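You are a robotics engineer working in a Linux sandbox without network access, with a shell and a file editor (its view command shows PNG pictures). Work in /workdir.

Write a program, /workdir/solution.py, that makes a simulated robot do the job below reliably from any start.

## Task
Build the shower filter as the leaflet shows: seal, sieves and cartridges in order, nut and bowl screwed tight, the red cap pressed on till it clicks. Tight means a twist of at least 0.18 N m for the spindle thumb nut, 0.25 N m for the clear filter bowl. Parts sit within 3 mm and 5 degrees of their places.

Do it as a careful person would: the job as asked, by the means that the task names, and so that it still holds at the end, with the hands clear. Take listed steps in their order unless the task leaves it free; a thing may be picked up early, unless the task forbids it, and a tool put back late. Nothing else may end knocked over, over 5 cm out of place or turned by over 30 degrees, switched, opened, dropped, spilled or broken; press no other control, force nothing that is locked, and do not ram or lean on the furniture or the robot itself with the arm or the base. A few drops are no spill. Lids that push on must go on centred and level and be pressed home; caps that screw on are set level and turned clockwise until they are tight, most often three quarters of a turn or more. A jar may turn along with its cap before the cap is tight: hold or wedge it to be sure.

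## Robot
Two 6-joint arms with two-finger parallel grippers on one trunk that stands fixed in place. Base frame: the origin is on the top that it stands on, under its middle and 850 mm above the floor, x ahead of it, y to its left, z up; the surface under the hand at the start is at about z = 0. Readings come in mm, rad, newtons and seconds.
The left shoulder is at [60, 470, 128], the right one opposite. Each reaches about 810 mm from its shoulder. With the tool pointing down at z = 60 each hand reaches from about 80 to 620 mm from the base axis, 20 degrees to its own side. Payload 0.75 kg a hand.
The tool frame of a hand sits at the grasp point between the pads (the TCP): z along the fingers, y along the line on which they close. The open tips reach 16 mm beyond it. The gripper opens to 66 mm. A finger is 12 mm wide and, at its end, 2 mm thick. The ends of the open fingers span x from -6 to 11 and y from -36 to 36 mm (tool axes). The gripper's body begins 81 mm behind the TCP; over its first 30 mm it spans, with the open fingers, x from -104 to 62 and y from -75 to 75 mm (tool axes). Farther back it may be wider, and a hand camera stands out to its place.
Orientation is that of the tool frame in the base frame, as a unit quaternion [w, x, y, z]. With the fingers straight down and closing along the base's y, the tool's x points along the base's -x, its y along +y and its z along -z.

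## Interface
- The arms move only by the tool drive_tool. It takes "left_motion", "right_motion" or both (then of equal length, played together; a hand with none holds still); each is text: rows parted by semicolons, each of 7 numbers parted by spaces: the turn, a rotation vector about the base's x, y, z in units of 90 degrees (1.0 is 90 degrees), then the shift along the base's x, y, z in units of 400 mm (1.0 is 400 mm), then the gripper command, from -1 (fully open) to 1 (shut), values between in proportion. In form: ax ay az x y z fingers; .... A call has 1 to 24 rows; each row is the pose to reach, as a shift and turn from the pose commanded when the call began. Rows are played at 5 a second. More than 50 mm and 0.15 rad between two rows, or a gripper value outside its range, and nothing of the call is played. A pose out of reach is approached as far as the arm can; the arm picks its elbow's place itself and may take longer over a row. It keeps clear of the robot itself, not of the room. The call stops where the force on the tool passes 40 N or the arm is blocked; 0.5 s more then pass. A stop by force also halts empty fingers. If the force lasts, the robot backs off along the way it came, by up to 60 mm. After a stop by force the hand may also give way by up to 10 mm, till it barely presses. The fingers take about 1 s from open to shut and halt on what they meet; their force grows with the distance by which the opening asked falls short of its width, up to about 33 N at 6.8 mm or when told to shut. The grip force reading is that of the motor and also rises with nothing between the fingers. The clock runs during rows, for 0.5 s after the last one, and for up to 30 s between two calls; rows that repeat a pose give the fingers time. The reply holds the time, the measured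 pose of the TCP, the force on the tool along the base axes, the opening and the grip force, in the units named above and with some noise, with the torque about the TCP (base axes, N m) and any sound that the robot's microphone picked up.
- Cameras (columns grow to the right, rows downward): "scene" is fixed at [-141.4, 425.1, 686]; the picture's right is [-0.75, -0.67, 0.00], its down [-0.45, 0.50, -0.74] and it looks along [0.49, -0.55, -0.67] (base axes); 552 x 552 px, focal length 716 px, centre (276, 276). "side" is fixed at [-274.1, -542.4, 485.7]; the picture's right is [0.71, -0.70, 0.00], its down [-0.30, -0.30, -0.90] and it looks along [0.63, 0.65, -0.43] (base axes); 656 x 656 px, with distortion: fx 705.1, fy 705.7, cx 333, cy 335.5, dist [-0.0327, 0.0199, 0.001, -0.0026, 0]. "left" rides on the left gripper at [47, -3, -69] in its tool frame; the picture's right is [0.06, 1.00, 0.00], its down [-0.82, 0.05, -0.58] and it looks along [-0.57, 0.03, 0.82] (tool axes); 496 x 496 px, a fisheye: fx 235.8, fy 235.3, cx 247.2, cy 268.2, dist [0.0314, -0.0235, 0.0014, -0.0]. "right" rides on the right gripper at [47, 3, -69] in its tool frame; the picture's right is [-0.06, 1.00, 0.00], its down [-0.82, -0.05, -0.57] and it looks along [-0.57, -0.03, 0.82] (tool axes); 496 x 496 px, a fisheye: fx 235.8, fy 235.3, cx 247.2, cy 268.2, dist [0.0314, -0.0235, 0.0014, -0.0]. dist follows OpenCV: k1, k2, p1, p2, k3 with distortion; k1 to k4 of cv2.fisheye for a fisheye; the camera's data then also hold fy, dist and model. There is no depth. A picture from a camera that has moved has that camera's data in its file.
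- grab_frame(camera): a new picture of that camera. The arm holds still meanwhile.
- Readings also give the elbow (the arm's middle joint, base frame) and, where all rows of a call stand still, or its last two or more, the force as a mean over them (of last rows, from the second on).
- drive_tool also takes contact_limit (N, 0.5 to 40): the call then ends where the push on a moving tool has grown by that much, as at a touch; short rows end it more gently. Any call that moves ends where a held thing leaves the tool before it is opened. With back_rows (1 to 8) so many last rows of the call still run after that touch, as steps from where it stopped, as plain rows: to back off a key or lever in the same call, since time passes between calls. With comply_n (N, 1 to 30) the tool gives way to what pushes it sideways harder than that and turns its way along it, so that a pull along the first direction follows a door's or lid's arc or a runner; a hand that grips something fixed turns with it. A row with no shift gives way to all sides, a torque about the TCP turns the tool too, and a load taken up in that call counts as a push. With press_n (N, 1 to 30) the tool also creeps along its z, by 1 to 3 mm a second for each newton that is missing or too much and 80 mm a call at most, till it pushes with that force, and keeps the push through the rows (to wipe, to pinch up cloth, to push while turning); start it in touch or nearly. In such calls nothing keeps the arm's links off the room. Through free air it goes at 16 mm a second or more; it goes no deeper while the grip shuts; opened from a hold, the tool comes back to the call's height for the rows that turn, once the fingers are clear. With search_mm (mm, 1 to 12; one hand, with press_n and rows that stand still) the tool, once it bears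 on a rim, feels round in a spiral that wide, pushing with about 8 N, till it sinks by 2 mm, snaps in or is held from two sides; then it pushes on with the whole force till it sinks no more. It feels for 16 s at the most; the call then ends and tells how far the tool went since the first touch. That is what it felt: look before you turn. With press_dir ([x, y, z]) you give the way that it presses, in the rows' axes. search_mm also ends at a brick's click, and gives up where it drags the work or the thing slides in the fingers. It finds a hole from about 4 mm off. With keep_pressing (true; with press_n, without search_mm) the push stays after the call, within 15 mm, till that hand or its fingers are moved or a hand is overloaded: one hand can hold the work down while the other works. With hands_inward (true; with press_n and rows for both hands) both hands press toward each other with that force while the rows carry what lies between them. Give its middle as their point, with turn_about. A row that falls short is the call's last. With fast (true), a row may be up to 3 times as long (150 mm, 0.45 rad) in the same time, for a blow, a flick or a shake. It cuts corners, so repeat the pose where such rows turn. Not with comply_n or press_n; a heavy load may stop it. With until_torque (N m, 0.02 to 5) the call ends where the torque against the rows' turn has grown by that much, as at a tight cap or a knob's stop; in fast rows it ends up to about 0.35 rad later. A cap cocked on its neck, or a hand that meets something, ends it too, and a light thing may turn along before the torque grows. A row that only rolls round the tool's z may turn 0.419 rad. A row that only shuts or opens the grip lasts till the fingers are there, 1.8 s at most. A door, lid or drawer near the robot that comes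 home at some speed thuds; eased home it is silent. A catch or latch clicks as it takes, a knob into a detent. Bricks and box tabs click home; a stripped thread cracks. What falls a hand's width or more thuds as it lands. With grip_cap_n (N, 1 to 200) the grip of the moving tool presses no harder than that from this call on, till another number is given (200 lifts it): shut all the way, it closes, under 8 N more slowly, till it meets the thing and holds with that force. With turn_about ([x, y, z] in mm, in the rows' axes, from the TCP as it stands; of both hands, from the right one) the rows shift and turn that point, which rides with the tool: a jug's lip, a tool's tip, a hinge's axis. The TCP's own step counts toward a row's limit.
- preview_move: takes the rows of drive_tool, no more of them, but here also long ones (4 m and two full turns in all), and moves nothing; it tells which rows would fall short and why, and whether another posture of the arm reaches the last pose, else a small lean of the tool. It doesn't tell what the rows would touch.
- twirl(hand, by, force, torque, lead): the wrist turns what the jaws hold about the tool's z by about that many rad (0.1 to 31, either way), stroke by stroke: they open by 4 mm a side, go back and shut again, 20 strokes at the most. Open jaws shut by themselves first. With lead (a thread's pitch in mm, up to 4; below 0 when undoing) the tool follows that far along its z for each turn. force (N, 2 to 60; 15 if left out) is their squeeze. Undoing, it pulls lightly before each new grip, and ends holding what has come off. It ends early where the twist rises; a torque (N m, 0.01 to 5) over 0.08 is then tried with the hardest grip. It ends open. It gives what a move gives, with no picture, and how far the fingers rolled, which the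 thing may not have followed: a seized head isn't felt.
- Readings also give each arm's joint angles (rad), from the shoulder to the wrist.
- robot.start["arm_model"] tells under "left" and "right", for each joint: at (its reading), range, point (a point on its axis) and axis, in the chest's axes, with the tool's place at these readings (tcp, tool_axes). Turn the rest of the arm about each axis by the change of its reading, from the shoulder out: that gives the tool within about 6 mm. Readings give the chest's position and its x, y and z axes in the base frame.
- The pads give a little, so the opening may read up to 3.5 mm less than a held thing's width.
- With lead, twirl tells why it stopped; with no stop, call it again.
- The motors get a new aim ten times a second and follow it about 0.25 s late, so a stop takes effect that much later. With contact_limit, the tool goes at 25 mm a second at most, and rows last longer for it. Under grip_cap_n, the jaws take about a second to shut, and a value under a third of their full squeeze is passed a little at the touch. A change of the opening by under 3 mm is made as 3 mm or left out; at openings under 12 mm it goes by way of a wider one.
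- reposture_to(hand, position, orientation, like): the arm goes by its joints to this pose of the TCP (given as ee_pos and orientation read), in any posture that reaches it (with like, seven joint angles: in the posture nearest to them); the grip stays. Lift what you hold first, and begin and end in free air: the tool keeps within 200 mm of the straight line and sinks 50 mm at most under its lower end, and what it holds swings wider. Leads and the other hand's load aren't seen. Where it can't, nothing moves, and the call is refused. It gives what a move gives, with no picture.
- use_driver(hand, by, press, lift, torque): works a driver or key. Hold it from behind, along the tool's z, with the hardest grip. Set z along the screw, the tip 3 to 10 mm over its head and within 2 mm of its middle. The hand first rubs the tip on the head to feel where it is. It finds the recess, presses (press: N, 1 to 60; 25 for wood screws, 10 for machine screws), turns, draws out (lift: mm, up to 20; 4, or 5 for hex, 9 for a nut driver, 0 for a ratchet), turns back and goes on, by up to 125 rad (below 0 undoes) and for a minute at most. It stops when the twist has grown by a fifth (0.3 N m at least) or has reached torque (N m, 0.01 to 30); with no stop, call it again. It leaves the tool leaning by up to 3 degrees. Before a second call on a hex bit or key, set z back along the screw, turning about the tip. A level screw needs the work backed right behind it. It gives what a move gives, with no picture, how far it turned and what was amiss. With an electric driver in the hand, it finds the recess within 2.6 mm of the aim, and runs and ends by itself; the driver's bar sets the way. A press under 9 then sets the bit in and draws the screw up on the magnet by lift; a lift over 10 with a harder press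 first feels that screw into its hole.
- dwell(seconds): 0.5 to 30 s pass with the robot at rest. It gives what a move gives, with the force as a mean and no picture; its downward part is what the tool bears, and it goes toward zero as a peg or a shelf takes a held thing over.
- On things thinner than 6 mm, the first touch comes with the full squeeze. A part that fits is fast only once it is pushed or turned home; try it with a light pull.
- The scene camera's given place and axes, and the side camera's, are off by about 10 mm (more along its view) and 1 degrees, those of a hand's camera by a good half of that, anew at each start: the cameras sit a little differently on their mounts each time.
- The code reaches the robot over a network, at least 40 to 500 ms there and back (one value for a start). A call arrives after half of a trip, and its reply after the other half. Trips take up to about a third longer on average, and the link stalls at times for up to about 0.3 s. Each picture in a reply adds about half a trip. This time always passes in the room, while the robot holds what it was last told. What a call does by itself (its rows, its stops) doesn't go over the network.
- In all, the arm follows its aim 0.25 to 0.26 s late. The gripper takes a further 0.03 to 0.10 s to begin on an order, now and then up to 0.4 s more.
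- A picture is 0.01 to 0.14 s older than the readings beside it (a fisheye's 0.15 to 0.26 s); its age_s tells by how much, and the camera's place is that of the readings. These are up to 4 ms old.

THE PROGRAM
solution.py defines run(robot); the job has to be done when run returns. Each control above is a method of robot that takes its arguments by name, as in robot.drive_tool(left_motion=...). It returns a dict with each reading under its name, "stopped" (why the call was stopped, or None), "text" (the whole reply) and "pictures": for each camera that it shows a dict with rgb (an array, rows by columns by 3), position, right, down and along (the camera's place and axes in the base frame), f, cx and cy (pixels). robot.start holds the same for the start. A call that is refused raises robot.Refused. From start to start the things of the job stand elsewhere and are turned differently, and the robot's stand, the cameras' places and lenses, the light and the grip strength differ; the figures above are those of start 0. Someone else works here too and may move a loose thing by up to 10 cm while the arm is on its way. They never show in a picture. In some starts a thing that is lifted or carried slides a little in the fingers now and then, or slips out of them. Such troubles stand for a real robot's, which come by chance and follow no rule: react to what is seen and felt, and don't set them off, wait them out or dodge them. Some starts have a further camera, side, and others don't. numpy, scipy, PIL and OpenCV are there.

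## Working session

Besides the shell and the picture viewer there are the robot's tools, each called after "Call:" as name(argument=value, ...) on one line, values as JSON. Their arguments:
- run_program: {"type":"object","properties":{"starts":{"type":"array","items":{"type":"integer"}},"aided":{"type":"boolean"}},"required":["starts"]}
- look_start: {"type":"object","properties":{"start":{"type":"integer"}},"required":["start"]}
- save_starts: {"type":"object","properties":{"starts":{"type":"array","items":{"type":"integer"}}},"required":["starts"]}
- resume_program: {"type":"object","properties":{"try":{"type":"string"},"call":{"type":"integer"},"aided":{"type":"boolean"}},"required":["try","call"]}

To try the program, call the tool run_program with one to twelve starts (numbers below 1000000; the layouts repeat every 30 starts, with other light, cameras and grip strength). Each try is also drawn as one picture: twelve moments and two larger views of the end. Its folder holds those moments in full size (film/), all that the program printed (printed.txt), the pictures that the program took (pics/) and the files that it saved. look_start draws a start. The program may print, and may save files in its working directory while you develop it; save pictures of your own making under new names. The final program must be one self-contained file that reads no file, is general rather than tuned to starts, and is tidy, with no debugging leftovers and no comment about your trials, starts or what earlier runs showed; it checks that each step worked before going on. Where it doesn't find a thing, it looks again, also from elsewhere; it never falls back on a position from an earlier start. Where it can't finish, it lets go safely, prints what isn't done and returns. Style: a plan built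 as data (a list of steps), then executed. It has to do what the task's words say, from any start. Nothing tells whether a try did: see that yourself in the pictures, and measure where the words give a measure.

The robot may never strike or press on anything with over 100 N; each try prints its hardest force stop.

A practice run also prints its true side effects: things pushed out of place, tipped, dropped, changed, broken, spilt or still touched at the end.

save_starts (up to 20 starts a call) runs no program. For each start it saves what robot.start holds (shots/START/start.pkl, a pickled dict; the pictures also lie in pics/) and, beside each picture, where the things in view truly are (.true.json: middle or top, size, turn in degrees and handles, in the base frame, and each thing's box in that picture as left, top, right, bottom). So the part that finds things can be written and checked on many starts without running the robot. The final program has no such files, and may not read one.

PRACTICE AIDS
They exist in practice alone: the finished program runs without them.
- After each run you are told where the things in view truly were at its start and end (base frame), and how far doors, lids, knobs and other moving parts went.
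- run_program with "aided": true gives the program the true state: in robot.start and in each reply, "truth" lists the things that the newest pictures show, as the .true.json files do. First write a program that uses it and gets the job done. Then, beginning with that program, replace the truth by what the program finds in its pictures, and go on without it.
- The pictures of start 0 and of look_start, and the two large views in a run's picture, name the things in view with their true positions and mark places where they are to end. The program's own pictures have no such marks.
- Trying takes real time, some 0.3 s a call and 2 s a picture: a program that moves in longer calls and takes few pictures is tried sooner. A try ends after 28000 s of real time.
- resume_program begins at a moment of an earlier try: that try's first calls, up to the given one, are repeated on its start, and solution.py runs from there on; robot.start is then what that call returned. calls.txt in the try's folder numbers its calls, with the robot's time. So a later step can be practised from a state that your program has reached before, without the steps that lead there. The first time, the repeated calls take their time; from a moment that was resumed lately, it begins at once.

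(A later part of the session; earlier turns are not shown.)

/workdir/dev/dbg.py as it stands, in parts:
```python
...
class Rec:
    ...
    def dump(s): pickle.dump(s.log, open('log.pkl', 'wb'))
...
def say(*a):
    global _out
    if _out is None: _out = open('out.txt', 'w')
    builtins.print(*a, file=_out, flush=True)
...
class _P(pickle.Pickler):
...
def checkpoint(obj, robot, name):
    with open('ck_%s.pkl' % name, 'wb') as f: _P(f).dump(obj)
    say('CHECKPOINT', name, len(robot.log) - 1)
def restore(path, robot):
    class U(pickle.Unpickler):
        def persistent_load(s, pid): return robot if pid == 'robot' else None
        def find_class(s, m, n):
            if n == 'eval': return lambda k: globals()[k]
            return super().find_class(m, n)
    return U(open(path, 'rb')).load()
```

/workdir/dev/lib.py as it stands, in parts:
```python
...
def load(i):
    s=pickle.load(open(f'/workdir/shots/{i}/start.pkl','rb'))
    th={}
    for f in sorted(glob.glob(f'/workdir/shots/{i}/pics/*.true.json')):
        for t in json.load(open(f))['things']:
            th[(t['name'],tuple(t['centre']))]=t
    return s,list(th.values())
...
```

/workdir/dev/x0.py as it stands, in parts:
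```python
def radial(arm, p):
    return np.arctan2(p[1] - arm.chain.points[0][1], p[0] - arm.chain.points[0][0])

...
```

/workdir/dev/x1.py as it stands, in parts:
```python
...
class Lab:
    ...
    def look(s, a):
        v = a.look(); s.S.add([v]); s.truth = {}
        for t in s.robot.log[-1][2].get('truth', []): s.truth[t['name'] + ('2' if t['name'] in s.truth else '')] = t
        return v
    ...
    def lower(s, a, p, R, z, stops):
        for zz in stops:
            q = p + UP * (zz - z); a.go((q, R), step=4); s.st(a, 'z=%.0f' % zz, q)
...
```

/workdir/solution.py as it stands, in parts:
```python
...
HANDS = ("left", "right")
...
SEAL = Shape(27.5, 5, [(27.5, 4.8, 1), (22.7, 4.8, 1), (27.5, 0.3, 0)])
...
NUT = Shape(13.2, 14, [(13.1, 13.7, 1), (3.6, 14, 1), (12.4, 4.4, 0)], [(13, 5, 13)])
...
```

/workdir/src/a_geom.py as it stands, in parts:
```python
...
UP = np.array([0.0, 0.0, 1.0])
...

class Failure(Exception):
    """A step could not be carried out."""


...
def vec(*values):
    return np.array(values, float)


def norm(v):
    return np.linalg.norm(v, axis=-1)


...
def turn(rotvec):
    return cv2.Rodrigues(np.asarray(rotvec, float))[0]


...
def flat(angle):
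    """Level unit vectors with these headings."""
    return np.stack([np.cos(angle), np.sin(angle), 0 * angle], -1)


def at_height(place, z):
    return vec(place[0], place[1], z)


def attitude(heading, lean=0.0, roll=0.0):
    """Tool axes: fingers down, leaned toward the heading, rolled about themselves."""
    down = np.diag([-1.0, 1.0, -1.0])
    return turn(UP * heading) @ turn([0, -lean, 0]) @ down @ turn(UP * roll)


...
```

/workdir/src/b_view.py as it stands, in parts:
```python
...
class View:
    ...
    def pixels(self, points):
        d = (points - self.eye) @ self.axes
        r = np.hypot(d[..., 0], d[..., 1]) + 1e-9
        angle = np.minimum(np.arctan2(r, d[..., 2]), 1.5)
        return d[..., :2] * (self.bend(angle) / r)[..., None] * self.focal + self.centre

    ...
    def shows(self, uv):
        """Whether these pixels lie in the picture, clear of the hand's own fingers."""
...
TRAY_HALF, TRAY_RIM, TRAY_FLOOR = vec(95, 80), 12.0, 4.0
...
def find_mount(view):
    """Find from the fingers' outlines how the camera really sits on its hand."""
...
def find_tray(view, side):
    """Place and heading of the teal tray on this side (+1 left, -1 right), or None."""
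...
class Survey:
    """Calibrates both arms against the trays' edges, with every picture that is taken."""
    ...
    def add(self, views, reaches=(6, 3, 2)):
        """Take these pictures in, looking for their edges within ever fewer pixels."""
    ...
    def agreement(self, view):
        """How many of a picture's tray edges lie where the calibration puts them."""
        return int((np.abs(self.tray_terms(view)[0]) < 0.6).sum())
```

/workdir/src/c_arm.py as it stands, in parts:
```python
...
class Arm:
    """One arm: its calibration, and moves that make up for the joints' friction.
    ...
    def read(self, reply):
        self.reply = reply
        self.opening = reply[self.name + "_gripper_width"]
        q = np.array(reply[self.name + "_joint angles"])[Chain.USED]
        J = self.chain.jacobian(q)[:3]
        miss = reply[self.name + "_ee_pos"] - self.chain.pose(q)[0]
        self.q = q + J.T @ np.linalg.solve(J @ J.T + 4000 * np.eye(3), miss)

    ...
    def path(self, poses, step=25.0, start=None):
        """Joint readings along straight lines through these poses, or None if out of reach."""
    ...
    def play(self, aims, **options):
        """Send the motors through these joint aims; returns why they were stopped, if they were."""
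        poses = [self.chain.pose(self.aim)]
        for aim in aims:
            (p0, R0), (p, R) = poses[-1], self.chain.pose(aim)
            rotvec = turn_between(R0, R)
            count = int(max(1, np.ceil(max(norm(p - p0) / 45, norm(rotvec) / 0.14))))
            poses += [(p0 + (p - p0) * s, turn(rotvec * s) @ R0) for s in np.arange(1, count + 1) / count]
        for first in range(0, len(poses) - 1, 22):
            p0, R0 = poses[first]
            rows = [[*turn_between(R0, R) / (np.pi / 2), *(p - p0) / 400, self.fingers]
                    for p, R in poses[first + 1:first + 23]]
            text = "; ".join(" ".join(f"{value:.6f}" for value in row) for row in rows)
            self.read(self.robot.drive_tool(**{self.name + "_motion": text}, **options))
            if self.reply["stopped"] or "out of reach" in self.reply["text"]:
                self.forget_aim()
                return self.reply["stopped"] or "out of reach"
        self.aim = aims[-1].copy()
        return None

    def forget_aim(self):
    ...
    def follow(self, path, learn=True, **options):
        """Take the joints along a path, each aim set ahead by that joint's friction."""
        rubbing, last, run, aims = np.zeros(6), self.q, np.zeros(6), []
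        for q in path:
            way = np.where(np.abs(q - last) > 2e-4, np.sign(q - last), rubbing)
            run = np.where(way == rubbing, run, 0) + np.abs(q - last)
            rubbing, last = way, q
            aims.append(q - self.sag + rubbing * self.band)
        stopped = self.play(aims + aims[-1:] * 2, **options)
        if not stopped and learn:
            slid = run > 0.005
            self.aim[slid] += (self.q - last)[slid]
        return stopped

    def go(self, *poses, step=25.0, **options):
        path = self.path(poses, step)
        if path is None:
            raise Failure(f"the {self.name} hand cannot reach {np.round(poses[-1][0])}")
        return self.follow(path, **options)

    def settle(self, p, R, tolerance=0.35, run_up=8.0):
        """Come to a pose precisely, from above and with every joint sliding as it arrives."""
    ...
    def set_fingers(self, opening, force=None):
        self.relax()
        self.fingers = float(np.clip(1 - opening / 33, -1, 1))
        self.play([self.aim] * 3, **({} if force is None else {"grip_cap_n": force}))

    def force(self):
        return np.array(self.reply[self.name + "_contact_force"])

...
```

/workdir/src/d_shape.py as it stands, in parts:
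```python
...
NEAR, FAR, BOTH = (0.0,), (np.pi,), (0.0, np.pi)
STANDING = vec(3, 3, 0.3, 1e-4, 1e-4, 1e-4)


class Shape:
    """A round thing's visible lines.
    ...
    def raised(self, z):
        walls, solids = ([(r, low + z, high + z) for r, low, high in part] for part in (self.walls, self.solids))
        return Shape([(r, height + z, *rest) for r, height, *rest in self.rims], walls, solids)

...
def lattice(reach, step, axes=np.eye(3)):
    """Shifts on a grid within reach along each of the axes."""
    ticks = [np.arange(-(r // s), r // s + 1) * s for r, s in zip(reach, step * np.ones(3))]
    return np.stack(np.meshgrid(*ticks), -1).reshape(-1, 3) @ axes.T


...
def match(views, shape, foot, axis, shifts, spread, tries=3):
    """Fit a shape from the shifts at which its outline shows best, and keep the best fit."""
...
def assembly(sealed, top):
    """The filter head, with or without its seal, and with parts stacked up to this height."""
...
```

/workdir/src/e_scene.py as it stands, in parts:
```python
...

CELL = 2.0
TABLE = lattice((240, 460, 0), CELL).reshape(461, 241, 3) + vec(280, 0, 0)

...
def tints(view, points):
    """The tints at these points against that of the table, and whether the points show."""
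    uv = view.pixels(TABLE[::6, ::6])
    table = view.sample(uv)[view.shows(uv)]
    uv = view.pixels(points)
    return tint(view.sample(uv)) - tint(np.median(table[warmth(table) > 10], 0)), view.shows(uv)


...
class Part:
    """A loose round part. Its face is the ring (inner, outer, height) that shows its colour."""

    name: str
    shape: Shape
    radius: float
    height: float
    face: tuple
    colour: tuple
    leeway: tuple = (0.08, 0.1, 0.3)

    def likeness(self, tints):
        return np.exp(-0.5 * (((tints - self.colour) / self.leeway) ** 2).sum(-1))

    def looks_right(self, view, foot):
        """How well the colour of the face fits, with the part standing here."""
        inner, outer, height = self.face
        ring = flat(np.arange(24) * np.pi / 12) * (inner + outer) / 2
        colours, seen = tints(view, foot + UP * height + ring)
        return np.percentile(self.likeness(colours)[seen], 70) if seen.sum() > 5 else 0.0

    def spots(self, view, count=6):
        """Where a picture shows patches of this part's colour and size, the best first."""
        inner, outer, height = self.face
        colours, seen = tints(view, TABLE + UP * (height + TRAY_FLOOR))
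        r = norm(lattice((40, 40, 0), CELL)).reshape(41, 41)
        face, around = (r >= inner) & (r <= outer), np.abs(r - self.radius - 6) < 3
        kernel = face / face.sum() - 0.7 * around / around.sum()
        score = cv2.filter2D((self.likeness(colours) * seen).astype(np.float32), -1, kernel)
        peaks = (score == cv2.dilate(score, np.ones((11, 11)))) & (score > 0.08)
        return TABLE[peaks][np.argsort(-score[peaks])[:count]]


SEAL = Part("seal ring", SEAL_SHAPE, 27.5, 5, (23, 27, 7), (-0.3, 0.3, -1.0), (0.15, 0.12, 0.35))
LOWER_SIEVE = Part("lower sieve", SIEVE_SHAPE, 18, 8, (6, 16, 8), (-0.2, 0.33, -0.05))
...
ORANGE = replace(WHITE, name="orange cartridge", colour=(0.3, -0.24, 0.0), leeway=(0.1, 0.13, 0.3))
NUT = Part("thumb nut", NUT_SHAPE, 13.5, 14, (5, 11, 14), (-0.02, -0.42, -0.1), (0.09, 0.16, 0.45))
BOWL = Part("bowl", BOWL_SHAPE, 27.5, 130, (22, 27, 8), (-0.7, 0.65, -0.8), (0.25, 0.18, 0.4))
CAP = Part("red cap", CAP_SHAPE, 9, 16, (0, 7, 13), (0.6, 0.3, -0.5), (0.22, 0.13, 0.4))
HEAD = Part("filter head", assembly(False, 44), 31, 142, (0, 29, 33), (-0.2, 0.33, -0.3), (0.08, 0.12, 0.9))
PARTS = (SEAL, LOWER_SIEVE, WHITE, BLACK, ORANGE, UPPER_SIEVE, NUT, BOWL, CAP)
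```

```bash
cd /workdir && python3 - <<'E'
s=open('/workdir/src/e_scene.py').read()
s=s.replace("(-0.02, -0.42, -0.1), (0.09, 0.16, 0.45))","(-0.03, -0.38, -0.06), (0.16, 0.22, 0.45))").replace("(-0.7, 0.65, -0.8), (0.25, 0.18, 0.4))","(-0.68, 0.48, -0.9), (0.2, 0.14, 0.35))")
s=s.replace('''    leeway: tuple = (0.08, 0.1, 0.3)
''','''    leeway: tuple = (0.08, 0.1, 0.3)
    supports: tuple = (0.0, TRAY_FLOOR)
''').replace("(0.15, 0.12, 0.35))","(0.15, 0.12, 0.35),\n            (0.0, TRAY_FLOOR, 11.0))")
s=s.replace("        return TABLE[peaks][np.argsort(-score[peaks])[:count]]","        peaks &= norm(TABLE - view.eye) < SIGHT\n        return TABLE[peaks][np.argsort(-score[peaks])[:count]] + UP * TRAY_FLOOR")
s=s.replace("CELL = 2.0\n","CELL, SIGHT, SURE = 2.0, 360.0, 0.5\n").replace("def spots(self, view, count=6)","def spots(self, view, count=4)")
s=s.replace('''HEAD = Part("filter head", assembly(False, 44), 31, 142, (0, 29, 33), (-0.2, 0.33, -0.3), (0.08, 0.12, 0.9))
''','''HEAD = Part("filter head", assembly(False, BOSS_TOP), 31, SPINDLE_TOP, (21, 30, 29), (-0.2, 0.32, -0.5),
            (0.1, 0.12, 0.9), (0.0,))
''')
s+='''

def hand_points(opening):
    """Points on and in the gripper and the wrist, in tool axes."""
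    def taper(near, far, counts):
        boxes = np.linspace(near, far, counts[2])
        return np.array([(x, y, z) for x0, x1, y0, y1, z in boxes
                         for x in np.linspace(x0, x1, counts[0]) for y in np.linspace(y0, y1, counts[1])])

    finger = np.vstack([taper((-1, 9, 0, 3, 16), (-18, 18, 0, 19, -25), (4, 2, 8)),
                        taper((-18, 18, 0, 19, -25), (-30, 25, 0, 42, -80), (4, 3, 6))]) + vec(0, opening / 2, 0)
    return np.vstack([finger, finger * vec(1, -1, 1),
                      taper((35, 64, -20, 20, -58), (35, 64, -20, 20, -80), (3, 4, 2)),
                      taper((-104, 62, -75, 75, -81), (-104, 62, -75, 75, -111), (12, 11, 2)),
                      taper((-45, 45, -45, 45, -125), (-45, 45, -45, 45, -240), (6, 6, 8))])


class Scene:
    """Where the head and the loose parts stand, as far as the pictures tell."""

    def __init__(self, trays):
        self.trays, self.loose, self.places = trays, list(PARTS), {}
        self.sealed, self.stacked, self.tallest, self.ports = False, BOSS_TOP, SPINDLE_TOP, 0.0
        self.fitted = Shape()

    @property
    def head(self):
        return self.places[HEAD]

    def shape(self, part):
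        return assembly(self.sealed, self.stacked) + self.fitted if part is HEAD else part.shape

    def confirm(self, views, part, near, reach=6):
        """How sure it is that the part stands about here, and just where."""
        found, ray = [], near + UP * part.face[2] - views[0].eye
        for z in part.supports:
            start = near + ray * (z - near[2]) / ray[2] * (part is not HEAD)
            foot, _, share = match(views, self.shape(part), at_height(start, z), UP,
                                   lattice((reach, reach, 0), 0.8), STANDING, 2)
            colour = max(part.looks_right(view, foot) for view in views)
            found.append((share * colour ** 0.25, at_height(foot, z)))
        return max(found, key=lambda item: item[0])

    def in_sight(self, view, part):
        rim = self.places[part] + UP * part.face[2] + flat(np.arange(8) * np.pi / 4) * part.radius
        return norm(rim - view.eye).max() < SIGHT and view.shows(view.pixels(rim)).mean() > 0.8

    def find(self, view, part):
        """Look for a part where it last stood, then all over the picture; returns whether it shows."""
        found = [(0.0, None)]
        if part in self.places and self.in_sight(view, part):
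            found.append(self.confirm([view], part, self.places[part]))
        if found[-1][0] < SURE + 0.15:
            taken = [(place, other.radius + part.radius - 8) for other, place in self.places.items()
                     if other is not part and (other.name[-5:] == part.name[-5:] or other is HEAD)]
            for spot in part.spots(view):
                if all(norm((spot - place)[:2]) > room for place, room in taken):
                    sureness, foot = self.confirm([view], part, spot)
                    found.append((sureness - 0.05, foot))
        sureness, foot = max(found, key=lambda item: item[0])
        say('   find', part.name, round(sureness, 2), foot, len(found))  # dbg
        if sureness > SURE:
            self.places[part] = foot
        return sureness > SURE

    def review(self, view, but=None):
        """Bring the places of the things that a picture should show up to date."""
        for part in [HEAD] + self.loose:
            if part is not but and (part not in self.places or self.in_sight(view, part)):
                self.find(view, part)

    def find_ports(self, views):
        """Find the heading of the head's brass ports, the one from its left port to its middle."""
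        headings = np.radians(np.arange(-180, 0, 1.0))
        along, across = flat(headings)[:, None], flat(headings + np.pi / 2)[:, None]
        spots = lattice((3, 9, 0), (3, 1.5, 1)) + vec(44, 0, 0)
        points = spots[:, :1] * along + spots[:, 1:2] * across
        score = 0
        for view in views:
            colours, seen = tints(view, self.head + UP * PORT_HEIGHT + np.hstack([points, -points]))
            score += (np.clip(-colours[..., 1] - 0.15, 0, 0.3) * seen).mean(1)
        self.ports = headings[score.argmax()]

    def clearance(self, points, but=None):
        """How far these points stay from the head, the trays' rims and the loose parts."""
        posts = [(self.places[part], part.radius, self.places[part][2] + part.height)
                 for part in self.loose if part in self.places and part is not but]
        if but is not HEAD:
            posts += [(self.head, 31, BOSS_TOP), (self.head, 19 if self.tallest < 150 else 28, self.tallest)]
            posts += [(self.head + flat(self.ports) * r, 13, 28) for r in (-40, 40)]
        gaps = [np.maximum(norm((points - place)[:, :2]) - radius, points[:, 2] - top) for place, radius, top in posts]
        for tray in self.trays:
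            beyond = (np.abs((points - at_height(tray, 0)) @ turn(UP * tray[2]))[:, :2] - TRAY_HALF).max(1)
            gaps.append(np.maximum(np.abs(beyond + 2) - 2, points[:, 2] - TRAY_RIM))
        return np.min(gaps)
'''
open('/workdir/src/e_scene.py','w').write(s)
s=open('/workdir/src/d_shape.py').read()
s=s.replace("STANDING = vec(3, 3, 0.3, 1e-4, 1e-4, 1e-4)\n","STANDING = vec(3, 3, 0.3, 1e-4, 1e-4, 1e-4)\nPORT_HEIGHT, FLANGE_TOP, BOSS_TOP, SPINDLE_TOP = 15.0, 30.0, 44.0, 142.0\n")
open('/workdir/src/d_shape.py','w').write(s)
s=open('/workdir/src/a_geom.py').read()
s=s.replace('''class Failure(Exception):
    """A step could not be carried out."""
''','''class Mishap(Exception):
    """Something went amiss that another attempt may put right."""
''')
open('/workdir/src/a_geom.py','w').write(s)
s=open('/workdir/src/c_arm.py').read()
s=s.replace("Failure","Mishap")
s=s.replace('''"""Send the motors through these joint aims; returns why they were stopped, if they were."""''','''"""Send the motors through these joint aims."""''')
s=s.replace('''                return self.reply["stopped"] or "out of reach"
        self.aim = aims[-1].copy()
        return None
''','''                raise Mishap(self.reply["stopped"] or f"the {self.name} hand fell short")
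        self.aim = aims[-1].copy()
''')
s=s.replace('''        stopped = self.play(aims + aims[-1:] * 2, **options)
        if not stopped and learn:
            slid = run > 0.005
            self.aim[slid] += (self.q - last)[slid]
        return stopped
''','''        self.play(aims + aims[-1:] * 2, **options)
        if learn:
            slid = run > 0.005
            self.aim[slid] += (self.q - last)[slid]
''').replace("        return self.follow(path, **options)","        self.follow(path, **options)")
open('/workdir/src/c_arm.py','w').write(s)
E
sed -n '/def follow/,/def settle/p' src/c_arm.py; grep -m3 -A12 "left the tool" runs/017_start3/out.txt | head -3 | cut -c1-400
```

```text
    def follow(self, path, learn=True, **options):
        """Take the joints along a path, each aim set ahead by that joint's friction."""
        rubbing, last, run, aims = np.zeros(6), self.q, np.zeros(6), []
        for q in path:
            way = np.where(np.abs(q - last) > 2e-4, np.sign(q - last), rubbing)
            run = np.where(way == rubbing, run, 0) + np.abs(q - last)
            rubbing, last = way, q
            aims.append(q - self.sag + rubbing * self.band)
        self.play(aims + aims[-1:] * 2, **options)
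        if learn:
            slid = run > 0.005
            self.aim[slid] += (self.q - last)[slid]

    def go(self, *poses, step=25.0, **options):
        path = self.path(poses, step)
        if path is None:
            raise Mishap(f"the {self.name} hand cannot reach {np.round(poses[-1][0])}")
        self.follow(path, **options)

    def settle(self, p, R, tolerance=0.35, run_up=8.0):
  178 z=112 [-1.5  2.5 -4.8] F [-0.6  0.9  0.4] M [-14. -10.  -2.] w 28.4 10.4 stopped in row 7 (left hand): the held thing left the tool; the commanded pose is now the measured one []
  179 z=94 [ 0.8 -1.8  6.7] F [-1.7  1.4  7.8] M [10.  4. -2.] w 27.4 10.5 None []
  180 z=77 [-0.9  2.7 -7.9] F [0.3 1.3 0.9] M [3. 2. 0.] w 25.9 10.3 None []
```

```bash
cd /workdir && cat > src/f_cell.py <<'E'


# ---------------------------------------------------------------- both arms at the table

TIP = vec(8.7, 0, 16)


@dataclass
class Grip:
    """A way to take a part. Its foot lies at offset (ahead, left, up) from the fingertips' corner."""

    lean: float
    opening: float
    force: float
    offset: tuple
    widths: tuple

    def foot(self):
        return TIP + vec(*self.offset) @ attitude(0.0, self.lean)


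class Hold:
    """A part in a hand, with its foot and its axis in tool axes."""

    def __init__(self, arm, part, grip, foot, axis):
        self.arm, self.part, self.grip, self.foot, self.axis = arm, part, grip, foot, axis

    def pose(self, place, R):
        """The tool pose, close to R, that has the part upright with its foot at a place."""
        R = turn(np.cross(R @ self.axis, UP)) @ R
        return place - R @ self.foot, R

    def place(self):
        p, R = self.arm.pose()
        return p + R @ self.foot

    def measure(self, views):
        """See how the part sits in the fingers; the first picture is the holding hand's own."""
        tcp, R = views[0].tcp, views[0].tool
        for reach in (4, 14):
            foot, axis, share = match(views, self.part.shape, tcp + R @ self.foot, R @ self.axis,
                                      lattice((reach, 1, reach), 0.6, R), [3, 3, 3, 0.08, 0.08, 0.08])
            if share > 0.6:
                break
        say('   in hand', (foot - tcp) @ R, 'change', (foot - tcp) @ R - self.foot, (axis @ R - self.axis) * 57.3, round(share, 2), self.arm.opening)  # dbg
        if share < 0.4 or not self.grip.widths[0] < self.arm.opening < self.grip.widths[1]:
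            raise Mishap(f"the {self.part.name} is not in the hand")
        self.foot, self.axis = (foot - tcp) @ R, axis @ R


class Cell:
    """Both arms at the table: calibrating, looking, travelling and picking up."""

    CALIBRATION = ((10, 70, 230, 0.6, 0, 0), (0, 110, 200, 0, 0.6, 0), (-30, 0, 190, -0.3, 0.3, 0.7),
                   (20, -20, 200, 0.5, 0.1, -0.6), (-20, 20, 190, 0, 0, 0))
    LOOKOUTS = ((260, 190), (220, 40), (330, 80), (140, 200), (330, 300), (180, 330))

    def __init__(self, robot):
        self.robot = robot
        self.left, self.right = self.arms = [Arm(robot, hand) for hand in HANDS]
        self.scene = self.hold = None

    def other(self, arm):
        return self.right if arm is self.left else self.left

    def calibrate(self):
        """Find how the arms and their cameras really stand, and where everything lies."""
        views = [arm.view(self.robot.start["pictures"][arm.name]) for arm in self.arms]
        for view in views:
            find_mount(view)
        self.park(self.right)
        trays = []
        for arm, view in zip(self.arms, views[:2]):
            trays.append(self.seek_tray(arm, view))
            for ahead, inward, z, swing, lean, roll in self.CALIBRATION:
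                p = at_height(trays[-1], z) + vec(ahead, -arm.side * inward, 0)
                self.travel(arm, p, attitude(arm.radial(p) + swing * arm.side, lean, roll))
                views.append(arm.look())
            self.park(arm)
        survey = Survey(self.arms, trays)
        survey.add(views, (30, 20, 12, 6, 3, 2))
        say('trays', survey.trays, [survey.agreement(view) for view in views])  # dbg
        if np.median([survey.agreement(view) for view in views]) < 50:
            raise Mishap("the trays do not show well enough to calibrate the arms")
        self.scene = Scene(survey.trays)
        for view in (views[1], views[0], views[-5], views[2], views[-1], views[6]):
            self.scene.review(view)
        self.locate(HEAD)
        for arm in self.arms:
            self.watch(arm)
            views.append(arm.look())
            survey.add(views[-1:])
        self.track_head(views[-2:])
        self.scene.find_ports([views[1], views[-7], views[-6]] + views[-2:])
        say('places', {p.name: f for p, f in self.scene.places.items()}, 'ports', np.degrees(self.scene.ports))  # dbg

    def seek_tray(self, arm, view):
        tray = find_tray(view, arm.side)
        for x, y in self.LOOKOUTS:
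            if tray is None:
                self.look_from(arm, vec(x, y * arm.side, 0))
                tray = find_tray(arm.look(), arm.side)
        if tray is None:
            raise Mishap(f"no tray shows on the {arm.name}")
        return tray

    def travel(self, arm, p, R, hang=25.0):
        """Go to a pose over the top of everything; the hand's load hangs so far below its TCP."""
        safe = (self.scene.tallest if self.scene else SPINDLE_TOP) + 14 + hang
        p0, R0 = arm.pose()
        poses = [(at_height(p0, safe), R0)] * int(p0[2] < safe - 6) + [(at_height(p, safe), R)] * int(p[2] < safe - 6)
        arm.go(*poses, (p, R))

    def park(self, arm):
        arm.fingers = -1.0
        self.travel(arm, vec(200, 330 * arm.side, 260), attitude(-0.8 * arm.side))

    def make_room(self, arm, place):
        """Park the other hand if it is in this one's way at a place."""
        if norm((self.other(arm).pose()[0] - place)[:2]) < 180:
            self.park(self.other(arm))

    def look_from(self, arm, place):
        arm.fingers = -1.0
        self.make_room(arm, place)
        self.travel(arm, at_height(place, 210), attitude(arm.radial(place), 0.3))

    def facing(self, arm):
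        """A hand's heading at the head: the two hands see it from about square to each other."""
        return arm.radial(self.scene.head) - (0.4 if arm is self.right else 0.0)

    def watch(self, arm):
        """Post an empty hand where its camera sees the head from the side."""
        heading = self.facing(arm) + (0.15 if arm is self.left else 0.0)
        p = at_height(self.scene.head, 180) - flat(heading) * 105
        if norm(arm.pose()[0] - p) > 20 or arm.opening < 60:
            arm.fingers = -1.0
            self.travel(arm, p, attitude(heading, 0.6))

    def locate(self, part, afresh=False):
        """Where a part stands; if that is not known, look for it all over the table."""
        if part in self.scene.places and not afresh:
            return self.scene.places[part]
        side = np.sign(self.scene.places.get(part, -np.ones(3))[1])
        for arm in sorted(self.arms, key=lambda arm: arm.side != side):
            if self.hold and self.hold.arm is arm:
                continue
            for x, y in self.LOOKOUTS:
                self.look_from(arm, vec(x, y * arm.side, 0))
                if self.scene.find(arm.look(), part):
                    return self.scene.places[part]
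        raise Mishap(f"the {part.name} is nowhere to be seen")

    def track_head(self, views, cover=Shape()):
        """Measure the head's place in these pictures, where cover may hide some of it."""
        scene, shape = self.scene, self.scene.shape(HEAD) + cover
        foot, _, share = match(views, shape, scene.head, UP, lattice((12, 12, 0), 0.8), STANDING * vec(1, 1, 3, 1, 1, 1))
        say('   head', foot, 'moved', foot - scene.head, round(share, 2))  # dbg
        if share > 0.45:
            scene.places[HEAD] = at_height(foot, 0)
        return share > 0.45

    def choose_grasp(self, part, grip, foot):
        """The hand and the tool pose that take a part with the most room around them."""
        points, grasps = hand_points(grip.opening), []
        for arm in self.arms:
            natural = arm.radial(foot) - (0.5 if arm is self.right and grip.lean else 0.0)
            for swing in (0, -0.3, 0.3, -0.6, 0.6, -0.9, 0.9, -1.3, 1.3):
                R = attitude(natural + swing, grip.lean)
                p = foot - R @ grip.foot()
                room = self.scene.clearance(p + points @ R.T, but=part)
                grasps.append((min(room, 8) - 2 * abs(swing) - 4 * (arm.side * (foot[1] + 60) < 0), arm, p, R))
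        for _, arm, p, R in sorted(grasps, key=lambda grasp: -grasp[0]):
            if arm.path([(at_height(p, max(p[2] + 60, 190)), R), (p, R)]):
                return arm, p, R
        raise Mishap(f"the {part.name} is out of reach")

    def approach(self, part, grip):
        """Bring a hand to just over a part, following it if it has been moved."""
        scene, lost = self.scene, False
        for _ in range(6):
            foot = self.locate(part, afresh=lost)
            arm, p, R = self.choose_grasp(part, grip, foot)
            self.make_room(arm, foot)
            arm.fingers = -1.0
            self.travel(arm, at_height(p, max(p[2] + 90, 180)), R)
            above = arm.look()
            scene.review(above, but=part)
            lost = not scene.find(above, part)
            if lost or norm((scene.places[part] - foot)[:2]) > 12:
                continue
            chosen, p, R = self.choose_grasp(part, grip, scene.places[part])
            if chosen is not arm:
                continue
            arm.go((at_height(p, arm.pose()[0][2]), R), (p + UP * 45, R))
            sureness, foot = scene.confirm([arm.look(), above], part, scene.places[part])
            say('  close up', part.name, foot, foot - scene.places[part], round(sureness, 2))  # dbg
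            if sureness > SURE:
                scene.places[part] = foot
                return arm, foot - R @ grip.foot(), R
        raise Mishap(f"the {part.name} does not show clearly")

    def pick(self, part, grip):
        """Take a part, lift it and see that it is in the hand."""
        arm, p, R = self.approach(part, grip)
        arm.fingers = 1 - grip.opening / 33
        arm.settle(p + UP * 22, R, 0.7)
        arm.go((p + UP * 8, R), step=5)
        arm.go((p, R), step=3)
        state(arm, 'down', p)  # dbg
        arm.set_fingers(0, grip.force)
        state(arm, 'shut', p)  # dbg
        p1, R1 = arm.pose()
        foot = (self.scene.places[part] - p1) @ R1
        foot[1] = grip.foot()[1]
        self.hold = Hold(arm, part, grip, foot, UP @ R1)
        arm.go((p + UP * 15, R), step=5)
        arm.go((p + UP * 45, R))
        self.hold.measure([arm.look()])
        return self.hold

    def let_go(self, arm, opening):
        """Open the fingers and draw the hand out, upward and back."""
        arm.set_fingers(opening)
        self.hold = None
        p, R = arm.pose()
        arm.go((p + UP * 5, R), (p + UP * 40 - R[:, 2] * vec(55, 55, 0), R), step=8)
E
cat > src/g_job.py <<'E'


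# ---------------------------------------------------------------- the job

BY_WALL = Grip(0.8, 16, 8, (2, 25, -1), (1.5, 8))
BY_RIM = Grip(0.6, 48, 12, (1, 0, -1.5), (29, 38))
BY_KNURL = Grip(0.6, 40, 12, (1, 0, -3), (21, 29))


class Job(Cell):
    """The steps of building the filter."""

    def carry_over(self, hold, z):
        """Carry a held part to this height over the head, with the other hand watching."""
        arm, scene = hold.arm, self.scene
        for _ in range(3):
            R, head = attitude(self.facing(arm), hold.grip.lean), scene.head
            self.watch(self.other(arm))
            p, R = hold.pose(at_height(head, z), R)
            self.travel(arm, p, R, hang=max(p[2] - z, 20))
            views = [arm.look(), self.other(arm).look()]
            hold.measure(views)
            if not self.track_head(views, self.cover(hold)) and not any(scene.find(view, HEAD) for view in views):
                self.locate(HEAD, afresh=True)
            if norm(scene.head - head) < 12:
                return R
        raise Mishap("the head does not show clearly")

    def cover(self, hold):
        return Shape(solids=hold.part.shape.solids).raised(hold.place()[2])

    def line_up(self, hold, R, z, tolerance, bias=0.0):
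        """Bring a held part's foot to this height on the head's axis; returns the tool pose for that."""
        arm = hold.arm
        for _ in range(4):
            arm.settle(*hold.pose(at_height(self.scene.head, z) + bias, R), 0.5)
            views = [arm.look(), self.other(arm).look()]
            hold.measure(views)
            if not self.track_head(views, self.cover(hold)):
                raise Mishap("the head is no longer where it stood")
            miss = hold.place() - at_height(self.scene.head, z) - bias
            say('  off', miss, 'tilt', arm.pose()[1] @ hold.axis * 57.3)  # dbg
            if norm(miss[:2]) < tolerance and norm(arm.pose()[1] @ hold.axis - UP) < 0.03:
                break
        p, R = arm.pose()
        return p - miss, R

    def enter(self, hold, R, top, depths):
        """Line a part up over a pin whose top is this high, and lower it by these depths onto it."""
        arm = hold.arm
        for attempt in range(10):
            bias = flat(2.4 * attempt) * 1.0 * (attempt > 1)
            p, Rn = self.line_up(hold, R, top + 4, 0.8, bias)
            for depth in depths:
                arm.go((p - UP * (4 + depth), Rn), step=2, learn=False)
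                short = arm.pose()[0][2] - (p[2] - 4 - depth)
                state(arm, 'depth %g' % depth, p - UP * (4 + depth))  # dbg
                if arm.force()[2] > 5.5 and short > 1:
                    break
            else:
                return p - UP * (top + 4), Rn
            arm.go((p + UP * 4, Rn), step=3, learn=False)
        raise Mishap(f"the {hold.part.name} does not go on")

    def lay_seal(self):
        hold = self.pick(SEAL, BY_WALL)
        R = self.carry_over(hold, SPINDLE_TOP + 14)
        p, R = self.line_up(hold, R, SPINDLE_TOP + 8, 4.0)
        for drop in (30, 60, 85):
            hold.arm.go((p - UP * drop, R), step=6)
        p, R = self.line_up(hold, R, BOSS_TOP + 8, 0.8)
        for drop in (5, 8):
            hold.arm.go((p - UP * drop, R), step=3)
            state(hold.arm, 'drop %g' % drop, p - UP * drop)  # dbg
        self.let_go(hold.arm, 14)
        self.scene.sealed = True
        self.scene.loose.remove(SEAL)

    def stack(self, part):
        seat = self.scene.stacked
        hold = self.pick(part, BY_RIM)
        R = self.carry_over(hold, SPINDLE_TOP + 14)
        p, R = self.enter(hold, R, SPINDLE_TOP, (1, 4, 8))
        for z in [*np.linspace(SPINDLE_TOP - 8, seat + 7, int((SPINDLE_TOP - seat) / 25) + 2)[1:], seat + 1.5]:
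            hold.arm.go((p + UP * z, R), step=4)
            state(hold.arm, 'z %.0f' % z, p + UP * z)  # dbg
        self.let_go(hold.arm, BY_RIM.opening)
        self.scene.stacked += part.height
        self.scene.loose.remove(part)
        del self.scene.places[part]
        self.track_head([hold.arm.look(), self.other(hold.arm).look()])

    def start_nut(self):
        hold = self.pick(NUT, BY_KNURL)
        R = self.carry_over(hold, SPINDLE_TOP + 14)
        p, R = self.enter(hold, R, SPINDLE_TOP, (1, 4, 7))
        self.let_go(hold.arm, BY_KNURL.opening)
        self.scene.loose.remove(NUT)
E
cat >> dev/dbg.py <<'E'

def state(a, tag, p=None):
    say(' ', len(a.robot.log) - 1, a.name[0], tag, a.pose()[0] - (0 if p is None else p), 'F', a.force(), 'M', np.array(a.reply[a.name + '_moment']) * 100, 'w', a.opening, a.reply[a.name + '_grip_force'], a.reply['stopped'] or '', *[l for l in a.reply['text'].split('\n') if 'sound' in l.lower()])
def truth(robot, *names):
    for n, kw, o in robot.log[::-1]:
        if o.get('pictures'):
            for t in o.get('truth', []):
                if any(k in t['name'] for k in names): say('   truth', t['name'], t['centre'], t['size'], t['foot_top_z'], 'yaw', t['yaw'], 'tilt', t['tilt'], {k: v for k, v in t.items() if k not in ('name', 'centre', 'size', 'foot_top_z', 'yaw', 'tilt', 'box', 'boxes')} or '')
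            break
E
cat > dev/e12.py <<'E'
def run(robot):
    robot = Rec(robot)
    try:
        j = Job(robot); j.calibrate(); checkpoint(j, robot, 'cal')
        j.lay_seal()
        for part in PARTS[1:6]: j.stack(part); truth(robot, 'head', part.name.split()[-1] if 'sieve' in part.name else part.name[:5])
        j.start_nut(); j.left.look(); truth(robot, 'head', 'nut'); checkpoint(j, robot, 'nut')
    finally:
        robot.dump()
E
./mk dev/e12.py
```

```text
(no output)
```

Call:
run_program(starts=[3], aided=true)

```text
start 3: the program ran to its end; ended at 1024 s after 524 calls; force stops 0; side effects: none; picture: runs/018_start3/film.png
truly, at the start (base frame, mm): filter head middle [279.0, -63.0, 71.0], turned -94.0 degrees; seal ring middle [266.0, -301.0, 14.0], turned -90.0 degrees; sieve disc middle [337.0, 190.0, 8.0], turned -90.0 degrees; sieve disc middle [337.0, 130.0, 8.0], turned -90.0 degrees; white floss cartridge middle [265.0, 99.0, 15.0], turned -90.0 degrees; black carbon cartridge middle [265.0, 221.0, 15.0], turned -90.0 degrees; orange bead cartridge middle [265.0, 160.0, 15.0], turned -90.0 degrees; spindle thumb nut middle [261.0, -211.0, 11.0], turned -90.0 degrees; clear filter bowl middle [333.0, -216.0, 69.0], turned -90.0 degrees; red vent cap middle [341.0, -301.0, 12.0], turned -90.0 degrees; cartridge tray middle [300.0, 160.0, 6.0], turned -90.0 degrees; shower filter leaflet middle [550.0, -50.0, 133.0], turned -90.0 degrees; filter parts tray middle [301.0, -256.0, 6.0], turned -90.0 degrees
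truly, at the end (base frame, mm): filter head middle [278.0, -60.0, 71.0], turned -95.0 degrees; seal ring middle [277.0, -60.0, 33.0], turned -42.0 degrees; sieve disc middle [278.0, -61.0, 122.0], turned -114.0 degrees; sieve disc middle [278.0, -59.0, 48.0], turned -90.0 degrees; white floss cartridge middle [278.0, -59.0, 63.0], turned -44.0 degrees; black carbon cartridge middle [278.0, -59.0, 85.0], turned -56.0 degrees; orange bead cartridge middle [278.0, -60.0, 107.0], turned -108.0 degrees; spindle thumb nut middle [278.0, -60.0, 140.0], turned -74.0 degrees; clear filter bowl middle [333.0, -216.0, 69.0], turned -90.0 degrees; red vent cap middle [340.0, -301.0, 12.0], turned -90.0 degrees; cartridge tray middle [293.0, 160.0, 6.0], turned -92.0 degrees; filter parts tray middle [300.0, -256.0, 6.0], turned -90.0 degrees; shower filter leaflet middle [550.0, -50.0, 133.0], turned -90.0 degrees
```

```bash
cd /workdir && grep -vE "find|in hand| z [0-9]" runs/018_start3/out.txt | cut -c1-130 | head -90
```

```text
trays [[ 305.   159.6    1.6]
 [ 305.  -256.5    1.6]] [174, 162, 185, 130, 229, 124, 166, 197, 138, 220, 157, 122]
   head [283.8 -63.2  -0.1] moved [ 0.4 -0.5 -0.1] 0.63
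places {'filter head': array([283.8, -63.2,   0. ]), 'seal ring': array([ 269.8, -301.5,   11. ]), 'thumb nut': array([ 265.5, -20
CHECKPOINT cal 40
  close up seal ring [ 270.5 -300.6   11. ] [-0.2 -0.2  0. ] 0.64
  51 r down [-0.  -0.  -0.3] F [-0.3  0.6  2.6] M [-7. -3. -9.] w 15.5 0.0 
  53 r shut [ 0.7 -0.8  0.2] F [1.5 0.7 0.7] M [7. 2. 3.] w 3.2 9.8 
   head [283.3 -61.8   1.3] moved [-0.4  1.3  1.3] 0.52
   head [282.9 -63.1  -0.7] moved [-0.5 -1.3 -0.7] 0.49
  off [ 2.   2.9 -0.6] tilt [-0.2 -0.  57.3]
   head [282.8 -62.2  -0.3] moved [-0.1  0.9 -0.3] 0.45
  off [1.5 0.7 0.4] tilt [-0.1 -0.4 57.3]
   head [282.9 -62.3  -0.2] moved [ 0.1 -0.1 -0.2] 0.47
  off [ 2.  -2.5 -3.1] tilt [-0.5  1.9 57.3]
   head [284.4 -63.3  -0.4] moved [ 1.6 -1.1 -0.4] 0.45
  off [-2.5 -1.3 -2.6] tilt [-0.1  0.7 57.3]
   head [284.5 -63.6  -0.2] moved [ 0.1 -0.2 -0.2] 0.49
  off [-0.5  0.7 -0.4] tilt [ 0.2 -0.2 57.3]
  111 r drop 5 [0.3 1.1 0.4] F [-0.4  0.4  2.3] M [ -6.  -6. -13.] w 3.2 9.9 
  112 r drop 8 [0.3 0.4 0.4] F [-0.2  1.1  1.8] M [ -4.  -8. -10.] w 3.2 9.5 
  close up lower sieve [342.3 129.5   4. ] [-0.8  1.   4. ] 0.82
  125 l down [-0.2  0.2  0.4] F [-1.5  0.1  4.5] M [ 5.  6. -9.] w 47.9 0.1 
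  127 l shut [ 0.4 -0.1  0.8] F [-0.8 -1.4  0.4] M [  1. -11.   3.] w 32.8 10.7 
   head [283.5 -62.6  -0.6] moved [ 0.8  0.3 -0.6] 0.57
   head [283.2 -62.3  -0.2] moved [-0.2  0.3 -0.2] 0.6
  off [ 0.2 -1.2  2. ] tilt [-0.5  0.7 57.3]
   head [283.2 -62.4  -0.3] moved [-0.1 -0.1 -0.3] 0.62
  off [ 0.9 -0.7 -1. ] tilt [-0.   0.2 57.3]
   head [283.3 -62.3  -0.4] moved [ 0.1  0.1 -0.4] 0.57
  off [-3.5  1.9  0.9] tilt [ 0.9 -0.7 57.3]
   head [283.3 -62.3  -0.2] moved [ 0.  -0.  -0.2] 0.58
  off [ 0.   0.8 -3.1] tilt [-0.1 -0.3 57.3]
  173 l depth 1 [-0.5  0.8  0.3] F [-0.4  1.6  0.9] M [ 8.  0. -2.] w 32.8 10.3 
  174 l depth 4 [0.6 0.5 3.1] F [-0.6 -0.9  2.5] M [14. 13. -2.] w 32.8 11.0 
  175 l depth 8 [-0.2  0.2  3.8] F [ 0.2 -1.1  2.6] M [19.  4.  1.] w 32.8 10.3 
   head [283.2 -62.3   0.6] moved [-0.1 -0.   0.6] 0.52
   truth filter head [278.0, -62.0, 71.0] [100.0, 62.0, 142.0] [0.0, 142.0] yaw -94.0 tilt 0 
   truth sieve disc [335.0, 189.0, 8.0] [36.0, 36.0, 8.0] [4.0, 12.0] yaw -90.0 tilt 0 
   truth sieve disc [278.0, -62.0, 48.0] [36.0, 36.0, 8.0] [44.0, 52.0] yaw -90.0 tilt 0 
  close up white cartridge [268.1  98.4   4. ] [-0.2 -0.   0. ] 0.7
  197 l down [-1. -0.  1.] F [ 1.  -0.4  2.3] M [  6.  10. -11.] w 49.7 0.1 
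  199 l shut [-1.3  0.5  0.7] F [ 2.3 -1.7 -0.8] M [ 5. -7. -1.] w 32.8 9.8 
   head [283.5 -61.9  -0. ] moved [ 0.5  0.8 -0. ] 0.62
   head [283.4 -62.    0.3] moved [-0.1 -0.1  0.3] 0.61
  off [ 1.8 -5.  -1.3] tilt [-0.9  1.4 57.3]
   head [283.4 -62.1   0.1] moved [-0.  -0.1  0.1] 0.61
  off [-1.5  1.3 -2.3] tilt [ 0.  -0.3 57.3]
   head [283.5 -62.    0.1] moved [0.  0.1 0.1] 0.63
  off [ 0.6 -0.6  1.7] tilt [-0.5 -0.1 57.3]
   head [283.5 -61.9   0. ] moved [0.1 0.1 0. ] 0.62
  off [-0.3 -0.2 -1.6] tilt [-0.  -0.3 57.3]
  239 l depth 1 [ 0.4 -1.2  1.2] F [-1.  -0.5  5.2] M [10.  2.  0.] w 32.8 10.1 
  240 l depth 4 [ 0.6 -1.9  3.8] F [ 0.9 -2.4 11. ] M [ 9.  1. -5.] w 32.8 10.0 
   head [283.6 -61.9   0.1] moved [ 0.1 -0.1  0.1] 0.62
  off [-0.3  0.3  0.4] tilt [-0.9 -0.  57.3]
  247 l depth 1 [-0.8 -0.9  1.1] F [ 0.  -0.1  5.8] M [14.  2.  0.] w 32.8 10.3 
   head [283.5 -62.    0.1] moved [-0.1 -0.1  0.1] 0.63
  off [ 1.3 -0.5 -0.5] tilt [-0.3 -0.1 57.3]
   head [283.4 -62.    0.2] moved [-0.1  0.   0.2] 0.63
  off [-0.5  0.4 -0.9] tilt [ 0.4 -0.  57.3]
  267 l depth 1 [-1.   0.1  1.5] F [-1.1  2.3  3.8] M [ 8.  5. -1.] w 32.8 9.6 
  268 l depth 4 [ 0.2 -0.8  4.2] F [-0.3 -1.2  5.7] M [14.  8. -3.] w 32.8 9.7 
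   head [283.4 -62.2   0.1] moved [ 0.  -0.2  0.1] 0.6
  off [-4.6  3.   2.7] tilt [ 1.5 -0.7 57.3]
   head [283.4 -61.9   0.1] moved [-0.   0.3  0.1] 0.61
  off [-0.1  0.3 -1.3] tilt [ 0.5 -0.2 57.3]
  288 l depth 1 [-0.7 -0.5  0.6] F [-0.1 -1.1  2.5] M [16.  5. -3.] w 32.8 9.6 
  289 l depth 4 [-0.2 -0.1  2.3] F [ 0.1 -2.5  2.7] M [9. 9. 0.] w 32.8 10.1 
  290 l depth 8 [-0.6 -0.1  1.6] F [ 0.  -0.9  2.3] M [ 9. 10.  3.] w 32.8 9.7 
   head [283.1 -61.8   0.7] moved [-0.3  0.1  0.7] 0.59
   truth filter head [278.0, -61.0, 71.0] [100.0, 62.0, 142.0] [0.0, 142.0] yaw -94.0 tilt 0 
   truth white floss cartridge [278.0, -61.0, 63.0] [36.0, 36.0, 22.0] [52.0, 74.0] yaw -44.0 tilt 0 
  close up black cartridge [267.5 222.8   4. ] [-0.4 -0.5  0. ] 0.68
  311 l down [-0.   1.4  0.2] F [-0.2 -0.2  1.5] M [-1.  7. -8.] w 49.7 0.1 
  313 l shut [ 0.4  2.7 -0.2] F [ 3.7 -2.2 -0.2] M [-3.  5. -9.] w 34.9 10.2 
   head [283.5 -61.2  -0. ] moved [ 0.4  0.6 -0. ] 0.62
   head [283.3 -61.3   0.1] moved [-0.2 -0.1  0.1] 0.61
  off [1.6 1.1 0.4] tilt [-0.2 -0.2 57.3]
   head [283.2 -61.4   0.2] moved [-0.1 -0.1  0.2] 0.62
  off [ 0.   0.  -1.7] tilt [-0.2 -0.2 57.3]
  337 l depth 1 [0.  0.1 0.2] F [-0.7 -1.2  1.7] M [15.  6. -1.] w 34.9 10.4 
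  338 l depth 4 [ 0.4 -0.8  1.4] F [ 1.6 -0.2  1.7] M [14.  7. -3.] w 34.9 10.2 
  339 l depth 8 [ 0.4 -0.9  0.3] F [-0.3 -1.5  1.9] M [17.  7.  1.] w 34.9 10.3 
   head [283.  -61.3   0.2] moved [-0.2  0.1  0.2] 0.55
   truth filter head [278.0, -61.0, 71.0] [100.0, 62.0, 142.0] [0.0, 142.0] yaw -94.0 tilt 0 
   truth black carbon cartridge [278.0, -60.0, 85.0] [36.0, 36.0, 22.0] [74.0, 96.0] yaw -56.0 tilt 0 
  close up orange cartridge [266.  161.8   4. ] [0. 0. 0.] 0.44
  close up orange cartridge [313.6 131.4   4. ] [ 0.3 -0.5  0. ] 0.69
  370 l down [ 0.5 -0.5  0.8] F [-0.6 -0.2  5.5] M [14.  0. -4.] w 46.8 0.0 
```

```bash
cd /workdir && grep -E "CHECK|ports" runs/018_start3/out.txt | sed 's/.*ports/ports/' ; cat > dev/e13.py <<'E'
def hold_head(j):
    a, s = j.left, j.scene
    R = attitude(s.ports, 0.95); p = s.head + UP * 24 - flat(s.ports) * 49
    a.fingers = 1 - 40 / 33
    j.travel(a, p + UP * 45 - flat(s.ports) * 35, R); state(a, 'above', p); a.look()
    a.settle(p + UP * 14 - flat(s.ports) * 10, R, 0.8); a.go((p, R), step=3); state(a, 'at port', p); a.look()
    a.set_fingers(0, 200); state(a, 'holding', p); a.look(); truth(j.robot, 'head', 'nut')
def run(robot):
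    class Fake: pass
    robot = Rec(robot)
    try:
        j = restore('/workdir/runs/018_start3/ck_nut.pkl', robot); L, Rr, s = j.left, j.right, j.scene
        s.tallest = 148; del s.places[NUT]
        j.watch(Rr)
        hold_head(j)
        j.track_head([Rr.look(), L.look()])
        R = attitude(Rr.radial(s.head)); p = at_height(s.head, 133 + 21)
        Rr.fingers = 1 - 42 / 33
        j.travel(Rr, p + UP * 35, R); Rr.look()
        Rr.settle(p + UP * 14, R, 0.6); Rr.go((p, R), step=3); state(Rr, 'at nut', p); Rr.look(); L.look(); truth(robot, 'head', 'nut')
        checkpoint(j, robot, 'atnut')
        for k in range(4):
            Rr.read(robot.twirl(hand='right', by=3.0, force=15, torque=0.3, lead=1.25)); state(Rr, 'twirl', p); say(Rr.reply['text'][:600] if k == 0 else [l for l in Rr.reply['text'].split('\n') if ':' not in l[:24]])
            L.look(); truth(robot, 'head', 'nut')
    finally:
        robot.dump()
E
./mk dev/e13.py
```

```text
ports -94.0
CHECKPOINT cal 40
CHECKPOINT nut 524
```

Call:
resume_program(try="018_start3", call=524, aided=true)

```text
start 3: the program crashed; ended at 1024 s after 0 calls; force stops 0; side effects: none; picture: runs/019_start3/film.png
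truly, at the start (base frame, mm): filter head middle [279.0, -63.0, 71.0], turned -94.0 degrees; seal ring middle [266.0, -301.0, 14.0], turned -90.0 degrees; sieve disc middle [337.0, 190.0, 8.0], turned -90.0 degrees; sieve disc middle [337.0, 130.0, 8.0], turned -90.0 degrees; white floss cartridge middle [265.0, 99.0, 15.0], turned -90.0 degrees; black carbon cartridge middle [265.0, 221.0, 15.0], turned -90.0 degrees; orange bead cartridge middle [265.0, 160.0, 15.0], turned -90.0 degrees; spindle thumb nut middle [261.0, -211.0, 11.0], turned -90.0 degrees; clear filter bowl middle [333.0, -216.0, 69.0], turned -90.0 degrees; red vent cap middle [341.0, -301.0, 12.0], turned -90.0 degrees; cartridge tray middle [300.0, 160.0, 6.0], turned -90.0 degrees; shower filter leaflet middle [550.0, -50.0, 133.0], turned -90.0 degrees; filter parts tray middle [301.0, -256.0, 6.0], turned -90.0 degrees
truly, at the end (base frame, mm): filter head middle [278.0, -60.0, 71.0], turned -95.0 degrees; seal ring middle [277.0, -60.0, 33.0], turned -42.0 degrees; sieve disc middle [278.0, -61.0, 122.0], turned -114.0 degrees; sieve disc middle [278.0, -59.0, 48.0], turned -90.0 degrees; white floss cartridge middle [278.0, -59.0, 63.0], turned -44.0 degrees; black carbon cartridge middle [278.0, -59.0, 85.0], turned -56.0 degrees; orange bead cartridge middle [278.0, -60.0, 107.0], turned -108.0 degrees; spindle thumb nut middle [278.0, -60.0, 140.0], turned -74.0 degrees; clear filter bowl middle [333.0, -216.0, 69.0], turned -90.0 degrees; red vent cap middle [340.0, -301.0, 12.0], turned -90.0 degrees; cartridge tray middle [293.0, 160.0, 6.0], turned -92.0 degrees; filter parts tray middle [300.0, -256.0, 6.0], turned -90.0 degrees; shower filter leaflet middle [550.0, -50.0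, 133.0], turned -90.0 degrees
Traceback (most recent call last):
  File "solution.py", line 1207, in run
    s.tallest = 148; del s.places[NUT]
                         ~~~~~~~~^^^^^
KeyError: Part(name='thumb nut', shape=<<run_path>.Shape object at 0x7f2680ff6190>, radius=13.5, height=14, face=(5, 11, 14), colour=(-0.03, -0.38, -0.06), leeway=(0.16, 0.22, 0.45), supports=(0.0, 4.0))
```

```bash
cd /workdir && ls runs | tail -2; cat runs/019*/out.txt | cut -c1-400
```

```text
018_start3
019_start3cat: 'runs/019*/out.txt': No such file or directory
```

```bash
cd /workdir && python3 - <<'E'
s=open('/workdir/dev/dbg.py').read()
s=s.replace("    return U(open(path, 'rb')).load()\n","""    j = U(open(path, 'rb')).load(); by = {p.name: p for p in (*PARTS, HEAD)}
    j.scene.places = {by[p.name]: f for p, f in j.scene.places.items()}; j.scene.loose = [by[p.name] for p in j.scene.loose]
    if j.hold: j.hold.part = by[j.hold.part.name]
    return j
""")
open('/workdir/dev/dbg.py','w').write(s)
E
./mk dev/e13.py
```

```text
(no output)
```

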